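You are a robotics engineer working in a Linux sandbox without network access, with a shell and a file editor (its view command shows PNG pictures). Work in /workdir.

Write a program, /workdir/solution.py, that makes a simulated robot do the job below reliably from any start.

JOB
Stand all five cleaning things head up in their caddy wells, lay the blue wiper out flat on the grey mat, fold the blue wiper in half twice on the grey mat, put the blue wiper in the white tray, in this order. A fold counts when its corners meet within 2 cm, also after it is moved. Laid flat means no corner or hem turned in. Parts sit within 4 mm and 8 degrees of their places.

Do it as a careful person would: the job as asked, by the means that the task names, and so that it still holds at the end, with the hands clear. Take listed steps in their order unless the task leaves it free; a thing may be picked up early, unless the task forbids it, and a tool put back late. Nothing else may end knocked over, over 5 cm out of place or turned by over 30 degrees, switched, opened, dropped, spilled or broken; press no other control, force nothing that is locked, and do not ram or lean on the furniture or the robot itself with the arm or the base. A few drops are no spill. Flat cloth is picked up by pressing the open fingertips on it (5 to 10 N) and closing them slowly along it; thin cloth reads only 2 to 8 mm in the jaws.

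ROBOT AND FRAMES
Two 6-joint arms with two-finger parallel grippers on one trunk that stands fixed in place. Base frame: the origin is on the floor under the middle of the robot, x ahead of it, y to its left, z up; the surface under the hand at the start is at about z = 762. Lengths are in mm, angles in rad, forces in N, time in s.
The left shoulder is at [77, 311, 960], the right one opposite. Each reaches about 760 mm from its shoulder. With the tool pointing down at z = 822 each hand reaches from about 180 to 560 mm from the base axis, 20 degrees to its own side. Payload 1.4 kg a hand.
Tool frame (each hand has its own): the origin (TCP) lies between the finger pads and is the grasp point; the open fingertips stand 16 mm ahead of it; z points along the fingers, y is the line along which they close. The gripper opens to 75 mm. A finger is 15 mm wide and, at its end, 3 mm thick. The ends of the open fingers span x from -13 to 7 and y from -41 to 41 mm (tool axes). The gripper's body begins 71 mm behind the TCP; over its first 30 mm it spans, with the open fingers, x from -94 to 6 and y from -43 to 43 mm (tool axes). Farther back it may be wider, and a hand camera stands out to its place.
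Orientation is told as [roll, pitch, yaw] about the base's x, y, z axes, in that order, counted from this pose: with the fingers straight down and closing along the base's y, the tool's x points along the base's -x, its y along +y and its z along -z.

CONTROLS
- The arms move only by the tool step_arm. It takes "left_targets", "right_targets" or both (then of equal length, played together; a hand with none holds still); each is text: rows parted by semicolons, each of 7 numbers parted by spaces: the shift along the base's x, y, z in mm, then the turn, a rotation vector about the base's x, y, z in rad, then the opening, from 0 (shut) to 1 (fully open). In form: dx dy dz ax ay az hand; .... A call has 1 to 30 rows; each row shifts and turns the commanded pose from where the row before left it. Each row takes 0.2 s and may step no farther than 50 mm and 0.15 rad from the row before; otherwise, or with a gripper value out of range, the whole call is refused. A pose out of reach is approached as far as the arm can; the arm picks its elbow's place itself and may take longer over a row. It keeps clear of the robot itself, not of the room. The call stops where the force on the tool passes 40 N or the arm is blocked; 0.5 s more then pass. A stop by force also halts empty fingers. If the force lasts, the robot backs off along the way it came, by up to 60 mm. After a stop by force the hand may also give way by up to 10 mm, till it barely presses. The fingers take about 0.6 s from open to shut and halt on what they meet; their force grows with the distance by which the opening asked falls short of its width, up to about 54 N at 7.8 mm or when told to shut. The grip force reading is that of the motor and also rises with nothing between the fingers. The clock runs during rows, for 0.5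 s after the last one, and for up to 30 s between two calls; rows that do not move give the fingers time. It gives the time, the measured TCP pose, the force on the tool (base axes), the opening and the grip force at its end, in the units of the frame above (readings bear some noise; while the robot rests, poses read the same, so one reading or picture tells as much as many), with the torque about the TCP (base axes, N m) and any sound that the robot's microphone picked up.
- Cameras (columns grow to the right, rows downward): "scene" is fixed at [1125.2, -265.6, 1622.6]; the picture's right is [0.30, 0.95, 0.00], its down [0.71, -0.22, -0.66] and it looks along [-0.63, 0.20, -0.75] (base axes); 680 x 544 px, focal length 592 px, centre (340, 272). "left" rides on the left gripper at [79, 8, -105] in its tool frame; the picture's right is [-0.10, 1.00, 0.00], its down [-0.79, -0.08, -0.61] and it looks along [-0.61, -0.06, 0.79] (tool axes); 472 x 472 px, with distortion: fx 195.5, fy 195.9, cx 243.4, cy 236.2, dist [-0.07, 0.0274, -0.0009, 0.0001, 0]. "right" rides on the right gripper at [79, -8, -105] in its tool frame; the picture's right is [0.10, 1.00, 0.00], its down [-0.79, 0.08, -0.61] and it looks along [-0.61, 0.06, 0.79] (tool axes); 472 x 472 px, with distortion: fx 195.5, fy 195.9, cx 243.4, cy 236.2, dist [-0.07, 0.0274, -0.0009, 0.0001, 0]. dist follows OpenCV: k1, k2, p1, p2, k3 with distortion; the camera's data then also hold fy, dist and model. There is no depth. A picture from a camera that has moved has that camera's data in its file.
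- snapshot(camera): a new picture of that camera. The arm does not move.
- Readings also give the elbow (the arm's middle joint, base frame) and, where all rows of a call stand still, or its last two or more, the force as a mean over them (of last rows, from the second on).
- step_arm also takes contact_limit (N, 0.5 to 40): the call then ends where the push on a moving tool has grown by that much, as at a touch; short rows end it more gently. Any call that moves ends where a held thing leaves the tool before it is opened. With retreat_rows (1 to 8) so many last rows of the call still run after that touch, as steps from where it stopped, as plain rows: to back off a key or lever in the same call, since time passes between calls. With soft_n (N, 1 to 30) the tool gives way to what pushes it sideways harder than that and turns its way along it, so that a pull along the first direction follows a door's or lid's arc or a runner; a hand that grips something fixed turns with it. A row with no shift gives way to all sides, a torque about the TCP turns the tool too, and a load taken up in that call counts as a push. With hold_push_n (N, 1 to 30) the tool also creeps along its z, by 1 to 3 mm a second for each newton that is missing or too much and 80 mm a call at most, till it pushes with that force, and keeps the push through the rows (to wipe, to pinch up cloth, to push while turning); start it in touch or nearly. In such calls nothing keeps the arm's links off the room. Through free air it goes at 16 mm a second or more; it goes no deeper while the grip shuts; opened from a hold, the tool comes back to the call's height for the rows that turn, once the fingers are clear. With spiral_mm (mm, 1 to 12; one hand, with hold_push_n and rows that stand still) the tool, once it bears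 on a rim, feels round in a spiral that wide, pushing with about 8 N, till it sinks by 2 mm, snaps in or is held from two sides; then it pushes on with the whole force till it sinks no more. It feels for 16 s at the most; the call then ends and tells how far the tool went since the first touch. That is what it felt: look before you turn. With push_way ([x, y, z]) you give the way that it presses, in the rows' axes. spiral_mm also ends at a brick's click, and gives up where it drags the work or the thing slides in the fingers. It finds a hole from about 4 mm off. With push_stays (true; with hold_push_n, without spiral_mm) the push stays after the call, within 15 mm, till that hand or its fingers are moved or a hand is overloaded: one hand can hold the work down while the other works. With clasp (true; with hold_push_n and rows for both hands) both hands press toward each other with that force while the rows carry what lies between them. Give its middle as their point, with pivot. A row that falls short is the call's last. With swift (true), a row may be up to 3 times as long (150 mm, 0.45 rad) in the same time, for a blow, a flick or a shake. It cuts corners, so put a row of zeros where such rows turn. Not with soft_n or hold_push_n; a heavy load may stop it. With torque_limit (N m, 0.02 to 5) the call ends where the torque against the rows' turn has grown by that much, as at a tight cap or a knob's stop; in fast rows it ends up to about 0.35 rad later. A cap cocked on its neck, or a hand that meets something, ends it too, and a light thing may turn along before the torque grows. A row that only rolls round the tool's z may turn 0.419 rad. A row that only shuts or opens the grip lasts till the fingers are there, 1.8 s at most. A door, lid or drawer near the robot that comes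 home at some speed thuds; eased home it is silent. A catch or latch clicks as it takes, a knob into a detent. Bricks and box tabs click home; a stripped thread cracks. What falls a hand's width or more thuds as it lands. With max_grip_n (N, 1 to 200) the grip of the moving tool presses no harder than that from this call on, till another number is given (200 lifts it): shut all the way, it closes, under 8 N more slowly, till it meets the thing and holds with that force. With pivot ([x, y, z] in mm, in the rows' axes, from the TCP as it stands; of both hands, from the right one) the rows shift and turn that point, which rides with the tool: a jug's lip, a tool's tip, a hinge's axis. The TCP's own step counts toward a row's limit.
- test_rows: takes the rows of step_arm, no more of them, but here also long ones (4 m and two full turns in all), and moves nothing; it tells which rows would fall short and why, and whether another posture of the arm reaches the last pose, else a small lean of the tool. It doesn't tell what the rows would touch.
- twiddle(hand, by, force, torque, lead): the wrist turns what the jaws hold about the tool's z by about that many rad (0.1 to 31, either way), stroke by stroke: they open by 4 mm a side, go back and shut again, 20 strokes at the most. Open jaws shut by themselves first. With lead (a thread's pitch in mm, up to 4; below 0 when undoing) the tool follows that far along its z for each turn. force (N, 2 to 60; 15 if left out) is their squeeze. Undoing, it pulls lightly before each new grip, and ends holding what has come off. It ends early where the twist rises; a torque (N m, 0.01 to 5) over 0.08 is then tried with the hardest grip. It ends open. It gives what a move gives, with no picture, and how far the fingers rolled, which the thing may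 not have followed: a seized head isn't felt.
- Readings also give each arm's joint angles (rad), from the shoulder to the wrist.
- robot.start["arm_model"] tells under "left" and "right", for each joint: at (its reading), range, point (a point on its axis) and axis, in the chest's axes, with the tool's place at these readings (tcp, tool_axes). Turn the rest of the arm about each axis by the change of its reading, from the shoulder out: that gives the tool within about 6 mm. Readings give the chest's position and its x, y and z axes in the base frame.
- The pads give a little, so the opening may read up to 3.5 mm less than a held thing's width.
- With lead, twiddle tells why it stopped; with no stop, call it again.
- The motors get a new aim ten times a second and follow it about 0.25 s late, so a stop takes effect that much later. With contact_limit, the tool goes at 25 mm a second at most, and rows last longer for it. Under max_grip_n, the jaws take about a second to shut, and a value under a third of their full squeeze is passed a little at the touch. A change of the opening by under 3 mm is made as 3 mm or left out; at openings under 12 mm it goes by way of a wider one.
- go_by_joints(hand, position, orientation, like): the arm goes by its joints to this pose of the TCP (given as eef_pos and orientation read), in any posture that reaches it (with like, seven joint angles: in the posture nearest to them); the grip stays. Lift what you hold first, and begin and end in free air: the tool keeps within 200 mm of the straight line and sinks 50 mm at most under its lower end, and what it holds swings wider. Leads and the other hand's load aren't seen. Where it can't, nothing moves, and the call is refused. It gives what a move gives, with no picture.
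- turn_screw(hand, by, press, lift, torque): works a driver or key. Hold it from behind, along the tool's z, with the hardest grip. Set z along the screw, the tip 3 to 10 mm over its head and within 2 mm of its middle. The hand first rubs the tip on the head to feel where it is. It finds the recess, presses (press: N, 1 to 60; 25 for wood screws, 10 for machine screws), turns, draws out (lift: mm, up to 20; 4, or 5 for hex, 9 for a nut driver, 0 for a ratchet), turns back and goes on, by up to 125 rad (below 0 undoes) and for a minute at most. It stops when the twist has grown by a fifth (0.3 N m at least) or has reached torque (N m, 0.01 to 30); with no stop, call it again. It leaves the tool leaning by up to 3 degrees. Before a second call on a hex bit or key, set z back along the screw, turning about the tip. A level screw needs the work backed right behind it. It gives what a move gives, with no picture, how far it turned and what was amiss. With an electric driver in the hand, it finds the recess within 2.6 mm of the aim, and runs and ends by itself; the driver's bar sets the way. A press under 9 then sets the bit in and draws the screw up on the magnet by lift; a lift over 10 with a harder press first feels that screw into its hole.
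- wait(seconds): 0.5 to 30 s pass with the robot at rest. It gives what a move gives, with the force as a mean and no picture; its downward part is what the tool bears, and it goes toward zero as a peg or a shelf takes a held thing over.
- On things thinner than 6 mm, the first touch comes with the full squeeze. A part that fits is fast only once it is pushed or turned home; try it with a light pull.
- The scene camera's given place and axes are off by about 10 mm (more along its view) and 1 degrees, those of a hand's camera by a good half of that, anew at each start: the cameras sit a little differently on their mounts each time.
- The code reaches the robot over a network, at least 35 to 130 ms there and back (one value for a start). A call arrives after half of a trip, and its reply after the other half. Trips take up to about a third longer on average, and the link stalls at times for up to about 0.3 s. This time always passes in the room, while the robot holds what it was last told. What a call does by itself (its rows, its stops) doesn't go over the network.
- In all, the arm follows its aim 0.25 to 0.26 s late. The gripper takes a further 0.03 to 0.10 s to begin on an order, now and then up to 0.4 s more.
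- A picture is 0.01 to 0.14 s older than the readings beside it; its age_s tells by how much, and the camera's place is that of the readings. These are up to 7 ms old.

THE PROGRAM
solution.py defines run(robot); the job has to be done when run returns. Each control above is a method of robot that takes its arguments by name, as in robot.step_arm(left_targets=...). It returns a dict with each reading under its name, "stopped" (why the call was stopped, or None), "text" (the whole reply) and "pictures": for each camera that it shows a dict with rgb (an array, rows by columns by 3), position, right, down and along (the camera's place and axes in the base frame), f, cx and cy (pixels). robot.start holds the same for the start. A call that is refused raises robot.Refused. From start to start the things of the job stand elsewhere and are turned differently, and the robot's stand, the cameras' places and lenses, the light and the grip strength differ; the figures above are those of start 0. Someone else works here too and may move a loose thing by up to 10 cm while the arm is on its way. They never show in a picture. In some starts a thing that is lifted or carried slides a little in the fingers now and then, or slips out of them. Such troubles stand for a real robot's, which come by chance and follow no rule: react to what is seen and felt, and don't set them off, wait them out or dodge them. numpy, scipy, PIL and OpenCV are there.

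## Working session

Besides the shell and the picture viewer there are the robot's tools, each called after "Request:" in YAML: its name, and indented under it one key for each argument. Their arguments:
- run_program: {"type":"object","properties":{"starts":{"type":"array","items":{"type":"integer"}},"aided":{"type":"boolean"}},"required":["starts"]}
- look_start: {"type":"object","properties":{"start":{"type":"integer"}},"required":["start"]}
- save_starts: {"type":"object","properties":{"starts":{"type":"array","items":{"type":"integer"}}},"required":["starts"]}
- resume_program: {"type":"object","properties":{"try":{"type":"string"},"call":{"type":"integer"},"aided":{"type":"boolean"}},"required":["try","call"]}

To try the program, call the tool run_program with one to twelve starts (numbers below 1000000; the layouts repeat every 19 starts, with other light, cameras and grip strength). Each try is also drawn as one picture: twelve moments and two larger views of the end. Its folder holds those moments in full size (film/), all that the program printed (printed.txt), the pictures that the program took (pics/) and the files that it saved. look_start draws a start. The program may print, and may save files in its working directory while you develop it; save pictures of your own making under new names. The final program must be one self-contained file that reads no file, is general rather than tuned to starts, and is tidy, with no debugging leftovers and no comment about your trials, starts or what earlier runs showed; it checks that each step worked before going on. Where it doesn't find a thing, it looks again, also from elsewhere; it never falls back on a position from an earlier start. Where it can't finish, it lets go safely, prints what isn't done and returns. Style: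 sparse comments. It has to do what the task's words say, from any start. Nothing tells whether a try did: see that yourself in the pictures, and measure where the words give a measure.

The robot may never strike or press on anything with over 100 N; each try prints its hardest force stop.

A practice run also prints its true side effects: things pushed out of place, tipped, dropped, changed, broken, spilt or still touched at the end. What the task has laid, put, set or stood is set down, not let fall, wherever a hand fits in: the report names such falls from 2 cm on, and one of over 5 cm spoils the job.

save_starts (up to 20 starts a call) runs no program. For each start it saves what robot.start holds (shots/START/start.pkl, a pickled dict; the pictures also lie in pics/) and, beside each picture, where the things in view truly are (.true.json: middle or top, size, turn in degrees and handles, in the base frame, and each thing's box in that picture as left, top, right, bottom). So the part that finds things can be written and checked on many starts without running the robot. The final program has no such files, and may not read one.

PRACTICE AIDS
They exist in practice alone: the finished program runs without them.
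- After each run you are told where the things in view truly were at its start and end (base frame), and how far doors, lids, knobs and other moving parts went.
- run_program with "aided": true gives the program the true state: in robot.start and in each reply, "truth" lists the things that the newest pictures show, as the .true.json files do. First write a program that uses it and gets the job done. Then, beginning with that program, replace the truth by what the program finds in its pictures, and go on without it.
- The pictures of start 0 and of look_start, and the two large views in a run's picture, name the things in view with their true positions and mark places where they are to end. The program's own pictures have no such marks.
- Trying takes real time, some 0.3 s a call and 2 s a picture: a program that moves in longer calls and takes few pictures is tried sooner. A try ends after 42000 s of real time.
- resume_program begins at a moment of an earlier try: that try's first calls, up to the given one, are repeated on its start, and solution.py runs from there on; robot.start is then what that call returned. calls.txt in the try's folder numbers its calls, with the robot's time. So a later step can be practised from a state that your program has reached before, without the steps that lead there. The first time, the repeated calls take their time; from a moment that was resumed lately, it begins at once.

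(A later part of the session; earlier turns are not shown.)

```bash
cd /workdir && cat src/main.py
```

```text
def prepare(rig):
    """Finds the mat and the tray, and measures both arms against the mat."""
    if not rig.find_mat():
        rig.park()
        if not rig.find_mat():
            raise Trouble("the grey mat isn't in sight")
    rig.park(rig.left)
    for arm in (rig.right, rig.left):
        rig.calibrate(arm)
        e = arm.error; log(arm.side, len(arm.sightings), len(arm.tips), np.degrees(e[:6]), e[6:9], np.degrees(e[9:12]), e[12:15], np.degrees(e[15:18]))  #DBG
        rig.park(arm)
    locate_tray(rig)
    checkpoint(rig, "cal")  #DBG


def work(rig, undone):
    """Does the job, striking each step off the list once the pictures show it done."""
    if not RESUME: prepare(rig)  #DBG
    if "stage" not in STATE.get("more", {}): left = Stower(rig).stow_all(); log("LEFT", left); seats(rig)  #DBG
    else: left = []  #DBG
    """  #DBG
    prepare(rig)
    left = Stower(rig).stow_all()
    """  #DBG
    if left:
        raise Trouble("not in the caddy: " + ", ".join(left))
    del undone[0]
    folder = Folder(rig)
    folder.__dict__.update(STATE.get("more", {}))  #DBG
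    try:
        folder.finish()
    finally:
        del undone[:folder.stage]


def run(robot):
    undone = ["standing the cleaning things in their wells", "laying the blue wiper out flat", "the first fold",
              "the second fold", "putting the blue wiper in the tray"]
    rig, STATE["more"] = restore(robot) if RESUME else (Rig(Spy(robot)), {})  #DBG
    """  #DBG
    rig = Rig(robot)
    """  #DBG
    try:
        work(rig, undone)
    except (Trouble, robot.Refused) as trouble:
        print(f"Stopped: {trouble}.")
        log("TROUBLE END", trouble, why())  #DBG
        with suppress(Trouble, robot.Refused):
            rig.park()
    except Exception: import traceback; log(traceback.format_exc()[-700:]); print("EXCEPTION")  #DBG
    log("NOTE END", len(undone)); dump(rig)  #DBG
    print("Not done: " + "; ".join(undone) + "." if undone else "The job is done.")
```

Request:
run_program:
  starts: [57,58,59,63,64,66,68,69,71,73,74,75]
  aided: true

```text
start 57: the program ran to its end; ended at 1396 s after 745 calls; force stops 0; side effects: none; picture: runs/107_start57/film.png
truly, at the start (base frame, mm): cleaning caddy middle [390.0, 441.0, 778.0], turned -166.0 degrees; alcohol dispenser middle [415.0, 205.0, 806.0], turned 11.0 degrees; swab tube middle [405.0, 326.0, 803.0], turned 45.0 degrees; flux pen middle [266.0, 281.0, 767.0], turned 1.0 degrees; board brush middle [335.0, 279.0, 776.0], turned 3.0 degrees; cleaning gel bottle middle [536.0, 252.0, 804.0], turned 68.0 degrees; blue wiper middle [355.0, -339.0, 783.0], its own corners [[290.0, -286.0, 769.0], [348.0, -405.0, 761.0], [368.0, -409.0, 761.0], [383.0, -223.0, 763.0]], 27% lying open; grey mat top [455.0, -50.0, 762.0], turned -90.0 degrees; wiper tray top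 [600.0, -375.0, 764.0], turned -90.0 degrees
truly, at the end (base frame, mm): cleaning caddy middle [390.0, 441.0, 778.0], turned -166.0 degrees; alcohol dispenser middle [463.0, 460.0, 812.0], turned 25.0 degrees; swab tube middle [414.0, 446.0, 809.0], turned 147.0 degrees; flux pen middle [376.0, 437.0, 826.0], turned 100.0 degrees; board brush middle [343.0, 429.0, 830.0], turned -166.0 degrees; cleaning gel bottle middle [306.0, 420.0, 810.0], turned 53.0 degrees; blue wiper middle [338.0, -55.0, 768.0], its own corners [[392.0, -85.0, 765.0], [334.0, -199.0, 763.0], [508.0, -67.0, 765.0], [306.0, 128.0, 762.0]], 61% lying open; grey mat top [455.0, -50.0, 762.0], turned -90.0 degrees; wiper tray top [600.0, -375.0, 764.0], turned -90.0 degrees; white tray middle [600.0, -375.0, 772.0], turned -90.0 degrees
Stopped: the blue wiper could not be laid flat.
Not done: laying the blue wiper out flat; the first fold; the second fold; putting the blue wiper in the tray.

start 58: the program ran to its end; ended at 1013 s after 572 calls; force stops 0; side effects: none; picture: runs/107_start58/film.png
truly, at the start (base frame, mm): cleaning caddy middle [528.0, 207.0, 779.0], turned 106.0 degrees; alcohol dispenser middle [410.0, 149.0, 806.0], turned -85.0 degrees; swab tube middle [412.0, 239.0, 803.0], turned -127.0 degrees; flux pen middle [236.0, 288.0, 767.0], turned 164.0 degrees; board brush middle [334.0, 226.0, 776.0], turned 0.0 degrees; cleaning gel bottle middle [347.0, 129.0, 804.0], turned -113.0 degrees; blue wiper middle [314.0, -442.0, 784.0], its own corners [[269.0, -380.0, 762.0], [291.0, -492.0, 772.0], [319.0, -508.0, 761.0], [362.0, -343.0, 761.0]], 23% lying open; grey mat top [455.0, -100.0, 762.0], turned -90.0 degrees; wiper tray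 top [635.0, -425.0, 764.0], turned -83.0 degrees; white tray middle [635.0, -425.0, 772.0], turned -83.0 degrees
truly, at the end (base frame, mm): cleaning caddy middle [528.0, 207.0, 779.0], turned 106.0 degrees; alcohol dispenser middle [548.0, 135.0, 814.0], turned -144.0 degrees; swab tube middle [534.0, 185.0, 810.0], turned -126.0 degrees; flux pen middle [523.0, 222.0, 827.0], turned -108.0 degrees; board brush middle [514.0, 254.0, 831.0], turned 106.0 degrees; cleaning gel bottle middle [504.0, 290.0, 810.0], turned 161.0 degrees; blue wiper middle [441.0, -125.0, 764.0], its own corners [[296.0, 22.0, 763.0], [587.0, 20.0, 763.0], [582.0, -268.0, 768.0], [294.0, -274.0, 765.0]], 98% lying open; grey mat top [455.0, -100.0, 762.0], turned -90.0 degrees; wiper tray top [635.0, -425.0, 764.0], turned -83.0 degrees; white tray middle [635.0, -425.0, 772.0], turned -83.0 degrees
Stopped: the blue wiper could not be laid flat.
Not done: laying the blue wiper out flat; the first fold; the second fold; putting the blue wiper in the tray.

start 59: the program ran to its end; ended at 803 s after 442 calls; force stops 0; side effects: none; picture: runs/107_start59/film.png
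truly, at the start (base frame, mm): cleaning caddy middle [511.0, 219.0, 779.0], turned 111.0 degrees; alcohol dispenser middle [398.0, 198.0, 806.0], turned 71.0 degrees; swab tube middle [390.0, 267.0, 803.0], turned -8.0 degrees; flux pen middle [243.0, 273.0, 777.0], turned -3.0 degrees; board brush middle [286.0, 275.0, 776.0], turned 0.0 degrees; cleaning gel bottle middle [275.0, 395.0, 804.0], turned 141.0 degrees; blue wiper middle [301.0, -392.0, 778.0], its own corners [[234.0, -342.0, 761.0], [266.0, -470.0, 788.0], [317.0, -462.0, 772.0], [351.0, -276.0, 761.0]], 30% lying open; grey mat top [405.0, -50.0, 762.0], turned -90.0 degrees; wiper tray top [571.0, -380.0, 764.0], turned -95.0 degrees; white plastic bag middle [631.0, 560.0, 788.0]; white tray middle [571.0, -380.0, 772.0], turned -95.0 degrees
truly, at the end (base frame, mm): cleaning caddy middle [510.0, 219.0, 779.0], turned 112.0 degrees; alcohol dispenser middle [536.0, 150.0, 814.0], turned 137.0 degrees; swab tube middle [518.0, 198.0, 810.0], turned -47.0 degrees; flux pen middle [504.0, 233.0, 827.0], turned 78.0 degrees; board brush middle [491.0, 265.0, 831.0], turned 112.0 degrees; cleaning gel bottle middle [477.0, 300.0, 810.0], turned 117.0 degrees; blue wiper middle [320.0, -122.0, 773.0], its own corners [[430.0, -78.0, 766.0], [342.0, 42.0, 766.0], [334.0, -238.0, 778.0], [300.0, -253.0, 762.0]], 35% lying open; grey mat top [405.0, -50.0, 762.0], turned -90.0 degrees; wiper tray top [571.0, -380.0, 764.0], turned -95.0 degrees; white tray middle [571.0, -380.0, 772.0], turned -95.0 degrees; white plastic bag middle [631.0, 560.0, 788.0]
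Stopped: the blue wiper isn't in sight.
Not done: laying the blue wiper out flat; the first fold; the second fold; putting the blue wiper in the tray.

start 63: the program ran to its end; ended at 1494 s after 820 calls; force stops 0; side effects: none; picture: runs/107_start63/film.png
truly, at the start (base frame, mm): cleaning caddy middle [584.0, 328.0, 778.0], turned 80.0 degrees; alcohol dispenser middle [381.0, 247.0, 806.0], turned -101.0 degrees; swab tube middle [445.0, 327.0, 803.0], turned 68.0 degrees; flux pen middle [197.0, 372.0, 768.0], turned -179.0 degrees; board brush middle [283.0, 325.0, 776.0], turned -1.0 degrees; cleaning gel bottle middle [290.0, 440.0, 804.0], turned 176.0 degrees; blue wiper middle [300.0, -296.0, 782.0], its own corners [[245.0, -243.0, 761.0], [271.0, -364.0, 768.0], [301.0, -360.0, 782.0], [360.0, -226.0, 760.0]], 27% lying open; grey mat top [405.0, 0.0, 762.0], turned -90.0 degrees; wiper tray top [564.0, -329.0, 764.0], turned -85.0 degrees; white tray middle [564.0, -329.0, 772.0], turned -85.0 degrees
truly, at the end (base frame, mm): cleaning caddy middle [575.0, 331.0, 778.0], turned 84.0 degrees; alcohol dispenser middle [566.0, 256.0, 812.0], turned 178.0 degrees; swab tube middle [573.0, 307.0, 809.0], turned 121.0 degrees; flux pen middle [576.0, 344.0, 826.0], turned -153.0 degrees; board brush middle [581.0, 379.0, 830.0], turned 82.0 degrees; cleaning gel bottle middle [584.0, 415.0, 810.0], turned -116.0 degrees; blue wiper middle [567.0, -337.0, 767.0], its own corners [[636.0, -264.0, 771.0], [636.0, -268.0, 774.0], [639.0, -274.0, 781.0], [630.0, -265.0, 770.0]], 26% lying open; grey mat top [405.0, 0.0, 762.0], turned -90.0 degrees; wiper tray top [564.0, -329.0, 764.0], turned -85.0 degrees; white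 tray middle [564.0, -329.0, 772.0], turned -85.0 degrees
The job is done.

start 64: the program ran to its end; ended at 610 s after 324 calls; force stops 0; side effects: none; picture: runs/107_start64/film.png
truly, at the start (base frame, mm): cleaning caddy middle [527.0, 471.0, 778.0], turned -147.0 degrees; alcohol dispenser middle [405.0, 338.0, 806.0], turned -57.0 degrees; swab tube middle [371.0, 465.0, 803.0], turned -90.0 degrees; flux pen middle [244.0, 432.0, 777.0], turned 0.0 degrees; board brush middle [288.0, 425.0, 776.0], turned -3.0 degrees; cleaning gel bottle middle [229.0, 342.0, 804.0], turned -93.0 degrees; blue wiper middle [313.0, -239.0, 779.0], its own corners [[264.0, -199.0, 761.0], [279.0, -318.0, 770.0], [318.0, -296.0, 789.0], [380.0, -165.0, 761.0]], 27% lying open; grey mat top [405.0, 100.0, 762.0], turned -90.0 degrees; wiper tray top [618.0, -209.0, 764.0], turned -77.0 degrees; white tray middle [618.0, -209.0, 772.0], turned -77.0 degrees
truly, at the end (base frame, mm): cleaning caddy middle [526.0, 470.0, 778.0], turned -147.0 degrees; alcohol dispenser middle [589.0, 512.0, 812.0], turned 36.0 degrees; swab tube middle [547.0, 484.0, 809.0], turned -176.0 degrees; flux pen middle [515.0, 462.0, 826.0], turned 88.0 degrees; board brush middle [486.0, 445.0, 830.0], turned 33.0 degrees; cleaning gel bottle middle [454.0, 424.0, 810.0], turned 71.0 degrees; blue wiper middle [617.0, -216.0, 767.0], its own corners [[680.0, -143.0, 765.0], [679.0, -141.0, 765.0], [687.0, -142.0, 765.0], [684.0, -146.0, 768.0]], 27% lying open; grey mat top [405.0, 100.0, 762.0], turned -90.0 degrees; wiper tray top [618.0, -209.0, 764.0], turned -77.0 degrees
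The job is done.

start 66: the program ran to its end; ended at 937 s after 533 calls; force stops 0; side effects: none; picture: runs/107_start66/film.png
truly, at the start (base frame, mm): cleaning caddy middle [579.0, 476.0, 778.0], turned 77.0 degrees; alcohol dispenser middle [437.0, 350.0, 806.0], turned -117.0 degrees; swab tube middle [455.0, 484.0, 803.0], turned -92.0 degrees; flux pen middle [294.0, 432.0, 777.0], turned 0.0 degrees; board brush middle [336.0, 426.0, 776.0], turned 0.0 degrees; cleaning gel bottle middle [435.0, 537.0, 804.0], turned -179.0 degrees; blue wiper middle [342.0, -263.0, 778.0], its own corners [[303.0, -215.0, 766.0], [286.0, -331.0, 761.0], [356.0, -329.0, 803.0], [406.0, -142.0, 761.0]], 32% lying open; grey mat top [455.0, 100.0, 762.0], turned -90.0 degrees; wiper tray top [611.0, -238.0, 764.0], turned -89.0 degrees
truly, at the end (base frame, mm): cleaning caddy middle [579.0, 476.0, 778.0], turned 77.0 degrees; alcohol dispenser middle [561.0, 401.0, 812.0], turned -159.0 degrees; swab tube middle [574.0, 453.0, 809.0], turned 14.0 degrees; flux pen middle [582.0, 490.0, 826.0], turned 89.0 degrees; board brush middle [588.0, 522.0, 830.0], turned 78.0 degrees; cleaning gel bottle middle [597.0, 560.0, 810.0], turned -87.0 degrees; blue wiper middle [439.0, 87.0, 763.0], its own corners [[579.0, -64.0, 763.0], [594.0, 224.0, 764.0], [299.0, 234.0, 763.0], [319.0, -26.0, 763.0]], 97% lying open; grey mat top [455.0, 100.0, 762.0], turned -90.0 degrees; wiper tray top [611.0, -238.0, 764.0], turned -89.0 degrees
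Stopped: the blue wiper could not be laid flat.
Not done: laying the blue wiper out flat; the first fold; the second fold; putting the blue wiper in the tray.

start 68: the program ran to its end; ended at 938 s after 551 calls; force stops 0; side effects: none; picture: runs/107_start68/film.png
truly, at the start (base frame, mm): cleaning caddy middle [492.0, 382.0, 778.0], turned 67.0 degrees; alcohol dispenser middle [364.0, 258.0, 806.0], turned -100.0 degrees; swab tube middle [304.0, 431.0, 803.0], turned -24.0 degrees; flux pen middle [219.0, 330.0, 767.0], turned 1.0 degrees; board brush middle [283.0, 328.0, 776.0], turned 0.0 degrees; cleaning gel bottle middle [333.0, 349.0, 804.0], turned -27.0 degrees; blue wiper middle [271.0, -345.0, 782.0], its own corners [[197.0, -320.0, 761.0], [282.0, -421.0, 776.0], [302.0, -406.0, 780.0], [289.0, -250.0, 762.0]], 27% lying open; grey mat top [405.0, 0.0, 762.0], turned -90.0 degrees; wiper tray top [629.0, -330.0, 764.0], turned -85.0 degrees
truly, at the end (base frame, mm): cleaning caddy middle [491.0, 382.0, 778.0], turned 67.0 degrees; alcohol dispenser middle [461.0, 312.0, 812.0], turned 116.0 degrees; swab tube middle [482.0, 361.0, 809.0], turned -77.0 degrees; flux pen middle [495.0, 396.0, 826.0], turned 63.0 degrees; board brush middle [509.0, 427.0, 830.0], turned 68.0 degrees; cleaning gel bottle middle [524.0, 463.0, 810.0], turned -21.0 degrees; blue wiper middle [422.0, 9.0, 763.0], its own corners [[575.0, -131.0, 763.0], [553.0, 152.0, 763.0], [277.0, 153.0, 767.0], [280.0, -140.0, 764.0]], 97% lying open; grey mat top [405.0, 0.0, 762.0], turned -90.0 degrees; wiper tray top [629.0, -330.0, 764.0], turned -85.0 degrees; white tray middle [629.0, -330.0, 772.0], turned -85.0 degrees
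Stopped: the blue wiper could not be laid flat.
Not done: laying the blue wiper out flat; the first fold; the second fold; putting the blue wiper in the tray.

start 69: the program ran to its end; ended at 747 s after 397 calls; force stops 0; side effects: none; picture: runs/107_start69/film.png
truly, at the start (base frame, mm): cleaning caddy middle [523.0, 306.0, 778.0], turned 12.0 degrees; alcohol dispenser middle [367.0, 309.0, 806.0], turned -94.0 degrees; swab tube middle [335.0, 511.0, 803.0], turned 27.0 degrees; flux pen middle [207.0, 398.0, 767.0], turned 1.0 degrees; board brush middle [283.0, 380.0, 776.0], turned 1.0 degrees; cleaning gel bottle middle [511.0, 434.0, 804.0], turned -21.0 degrees; blue wiper middle [291.0, -291.0, 780.0], its own corners [[228.0, -257.0, 761.0], [277.0, -384.0, 767.0], [318.0, -355.0, 779.0], [305.0, -166.0, 761.0]], 27% lying open; grey mat top [405.0, 50.0, 762.0], turned -90.0 degrees; wiper tray top [582.0, -269.0, 764.0], turned -82.0 degrees; white tray middle [582.0, -269.0, 772.0], turned -82.0 degrees
truly, at the end (base frame, mm): cleaning caddy middle [522.0, 306.0, 778.0], turned 12.0 degrees; alcohol dispenser middle [447.0, 291.0, 812.0], turned 98.0 degrees; swab tube middle [499.0, 300.0, 809.0], turned -66.0 degrees; flux pen middle [536.0, 308.0, 826.0], turned 30.0 degrees; board brush middle [569.0, 315.0, 830.0], turned 12.0 degrees; cleaning gel bottle middle [607.0, 323.0, 810.0], turned -70.0 degrees; blue wiper middle [586.0, -264.0, 768.0], its own corners [[661.0, -193.0, 767.0], [655.0, -194.0, 766.0], [653.0, -194.0, 765.0], [657.0, -199.0, 768.0]], 26% lying open; grey mat top [405.0, 50.0, 762.0], turned -90.0 degrees; wiper tray top [582.0, -269.0, 764.0], turned -82.0 degrees; white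 tray middle [582.0, -269.0, 772.0], turned -82.0 degrees
The job is done.

start 71: the program ran to its end; ended at 643 s after 328 calls; force stops 0; side effects: none; picture: runs/107_start71/film.png
truly, at the start (base frame, mm): cleaning caddy middle [557.0, 334.0, 778.0], turned 179.0 degrees; alcohol dispenser middle [379.0, 301.0, 806.0], turned -99.0 degrees; swab tube middle [296.0, 476.0, 803.0], turned 164.0 degrees; flux pen middle [244.0, 369.0, 777.0], turned 177.0 degrees; board brush middle [286.0, 376.0, 776.0], turned 0.0 degrees; cleaning gel bottle middle [504.0, 455.0, 804.0], turned 35.0 degrees; blue wiper middle [306.0, -258.0, 781.0], its own corners [[251.0, -201.0, 763.0], [284.0, -330.0, 765.0], [308.0, -309.0, 803.0], [363.0, -161.0, 761.0]], 25% lying open; grey mat top [405.0, 50.0, 762.0], turned -90.0 degrees; wiper tray top [571.0, -282.0, 764.0], turned -89.0 degrees; white tray middle [571.0, -282.0, 772.0], turned -89.0 degrees
truly, at the end (base frame, mm): cleaning caddy middle [556.0, 334.0, 778.0], turned 179.0 degrees; alcohol dispenser middle [631.0, 334.0, 812.0], turned -175.0 degrees; swab tube middle [579.0, 333.0, 809.0], turned 87.0 degrees; flux pen middle [541.0, 335.0, 826.0], turned 12.0 degrees; board brush middle [508.0, 335.0, 830.0], turned 179.0 degrees; cleaning gel bottle middle [469.0, 335.0, 810.0], turned 138.0 degrees; blue wiper middle [572.0, -284.0, 767.0], its own corners [[641.0, -215.0, 765.0], [642.0, -214.0, 766.0], [648.0, -217.0, 766.0], [644.0, -225.0, 770.0]], 27% lying open; grey mat top [405.0, 50.0, 762.0], turned -90.0 degrees; wiper tray top [571.0, -282.0, 764.0], turned -89.0 degrees; white tray middle [571.0, -282.0, 772.0], turned -89.0 degrees
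The job is done.

start 73: the program ran to its end; ended at 659 s after 368 calls; force stops 0; side effects: none; picture: runs/107_start73/film.png
truly, at the start (base frame, mm): cleaning caddy middle [650.0, 263.0, 778.0], turned -40.0 degrees; alcohol dispenser middle [470.0, 150.0, 806.0], turned -97.0 degrees; swab tube middle [451.0, 335.0, 803.0], turned 86.0 degrees; flux pen middle [345.0, 228.0, 777.0], turned 0.0 degrees; board brush middle [386.0, 225.0, 776.0], turned 0.0 degrees; cleaning gel bottle middle [448.0, 217.0, 804.0], turned 139.0 degrees; blue wiper middle [395.0, -437.0, 780.0], its own corners [[340.0, -368.0, 761.0], [327.0, -489.0, 783.0], [388.0, -508.0, 766.0], [476.0, -383.0, 761.0]], 28% lying open; grey mat top [505.0, -100.0, 762.0], turned -90.0 degrees; wiper tray top [650.0, -425.0, 764.0], turned -90.0 degrees; white tray middle [650.0, -425.0, 772.0], turned -90.0 degrees
truly, at the end (base frame, mm): cleaning caddy middle [648.0, 264.0, 778.0], turned -41.0 degrees; alcohol dispenser middle [590.0, 313.0, 812.0], turned -44.0 degrees; swab tube middle [630.0, 279.0, 809.0], turned 106.0 degrees; flux pen middle [658.0, 255.0, 826.0], turned 46.0 degrees; board brush middle [685.0, 233.0, 830.0], turned 139.0 degrees; cleaning gel bottle middle [715.0, 207.0, 810.0], turned -170.0 degrees; blue wiper middle [649.0, -435.0, 767.0], its own corners [[735.0, -395.0, 765.0], [739.0, -399.0, 766.0], [746.0, -405.0, 765.0], [740.0, -415.0, 769.0]], 27% lying open; grey mat top [505.0, -100.0, 762.0], turned -90.0 degrees; wiper tray top [650.0, -425.0, 764.0], turned -90.0 degrees
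The job is done.

start 74: the program ran to its end; ended at 1094 s after 572 calls; force stops 0; side effects: none; picture: runs/107_start74/film.png
truly, at the start (base frame, mm): cleaning caddy middle [456.0, 339.0, 778.0], turned 88.0 degrees; alcohol dispenser middle [394.0, 190.0, 806.0], turned -91.0 degrees; swab tube middle [284.0, 405.0, 803.0], turned 19.0 degrees; flux pen middle [245.0, 265.0, 777.0], turned 1.0 degrees; board brush middle [286.0, 276.0, 776.0], turned 0.0 degrees; cleaning gel bottle middle [368.0, 381.0, 804.0], turned -36.0 degrees; blue wiper middle [293.0, -407.0, 778.0], its own corners [[226.0, -347.0, 761.0], [225.0, -482.0, 761.0], [288.0, -470.0, 781.0], [393.0, -310.0, 761.0]], 30% lying open; grey mat top [405.0, -50.0, 762.0], turned -90.0 degrees; wiper tray top [588.0, -368.0, 764.0], turned -82.0 degrees; white tray middle [588.0, -368.0, 772.0], turned -82.0 degrees; white plastic bag middle [631.0, 561.0, 788.0]
truly, at the end (base frame, mm): cleaning caddy middle [456.0, 339.0, 778.0], turned 88.0 degrees; alcohol dispenser middle [451.0, 263.0, 812.0], turned 162.0 degrees; swab tube middle [454.0, 315.0, 809.0], turned 122.0 degrees; flux pen middle [456.0, 352.0, 826.0], turned 55.0 degrees; board brush middle [458.0, 386.0, 830.0], turned 88.0 degrees; cleaning gel bottle middle [459.0, 424.0, 810.0], turned 127.0 degrees; blue wiper middle [585.0, -365.0, 775.0], its own corners [[653.0, -301.0, 765.0], [659.0, -304.0, 766.0], [660.0, -305.0, 766.0], [622.0, -297.0, 765.0]], 21% lying open; grey mat top [405.0, -50.0, 762.0], turned -90.0 degrees; wiper tray top [588.0, -368.0, 764.0], turned -82.0 degrees; white tray middle [588.0, -368.0, 772.0], turned -82.0 degrees; white plastic bag middle [631.0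, 561.0, 788.0]
Stopped: the blue wiper doesn't lie folded in the tray.
Not done: putting the blue wiper in the tray.

start 75: the program ran to its end; ended at 597 s after 324 calls; force stops 0; side effects: none; picture: runs/107_start75/film.png
truly, at the start (base frame, mm): cleaning caddy middle [602.0, 141.0, 778.0], turned 5.0 degrees; alcohol dispenser middle [447.0, 157.0, 806.0], turned -103.0 degrees; swab tube middle [250.0, 204.0, 803.0], turned 105.0 degrees; flux pen middle [294.0, 232.0, 777.0], turned 0.0 degrees; board brush middle [336.0, 225.0, 776.0], turned 0.0 degrees; cleaning gel bottle middle [555.0, 218.0, 804.0], turned -17.0 degrees; blue wiper middle [324.0, -412.0, 777.0], its own corners [[278.0, -359.0, 761.0], [263.0, -479.0, 793.0], [315.0, -481.0, 766.0], [412.0, -351.0, 761.0]], 29% lying open; grey mat top [455.0, -100.0, 762.0], turned -90.0 degrees; wiper tray top [618.0, -421.0, 764.0], turned -95.0 degrees; white tray middle [618.0, -421.0, 772.0], turned -95.0 degrees; white plastic bag middle [681.0, 510.0, 788.0]
truly, at the end (base frame, mm): cleaning caddy middle [602.0, 142.0, 778.0], turned 5.0 degrees; alcohol dispenser middle [526.0, 135.0, 812.0], turned -97.0 degrees; swab tube middle [579.0, 139.0, 809.0], turned -144.0 degrees; flux pen middle [615.0, 144.0, 826.0], turned -29.0 degrees; board brush middle [662.0, 203.0, 791.0], turned 2.0 degrees; cleaning gel bottle middle [687.0, 149.0, 810.0], turned -21.0 degrees; blue wiper middle [324.0, -412.0, 777.0], its own corners [[278.0, -359.0, 761.0], [263.0, -479.0, 793.0], [315.0, -481.0, 766.0], [412.0, -351.0, 761.0]], 29% lying open; grey mat top [455.0, -100.0, 762.0], turned -90.0 degrees; wiper tray top [618.0, -421.0, 764.0], turned -95.0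 degrees; white tray middle [618.0, -421.0, 772.0], turned -95.0 degrees
Stopped: not in the caddy: board brush.
Not done: standing the cleaning things in their wells; laying the blue wiper out flat; the first fold; the second fold; putting the blue wiper in the tray.
```

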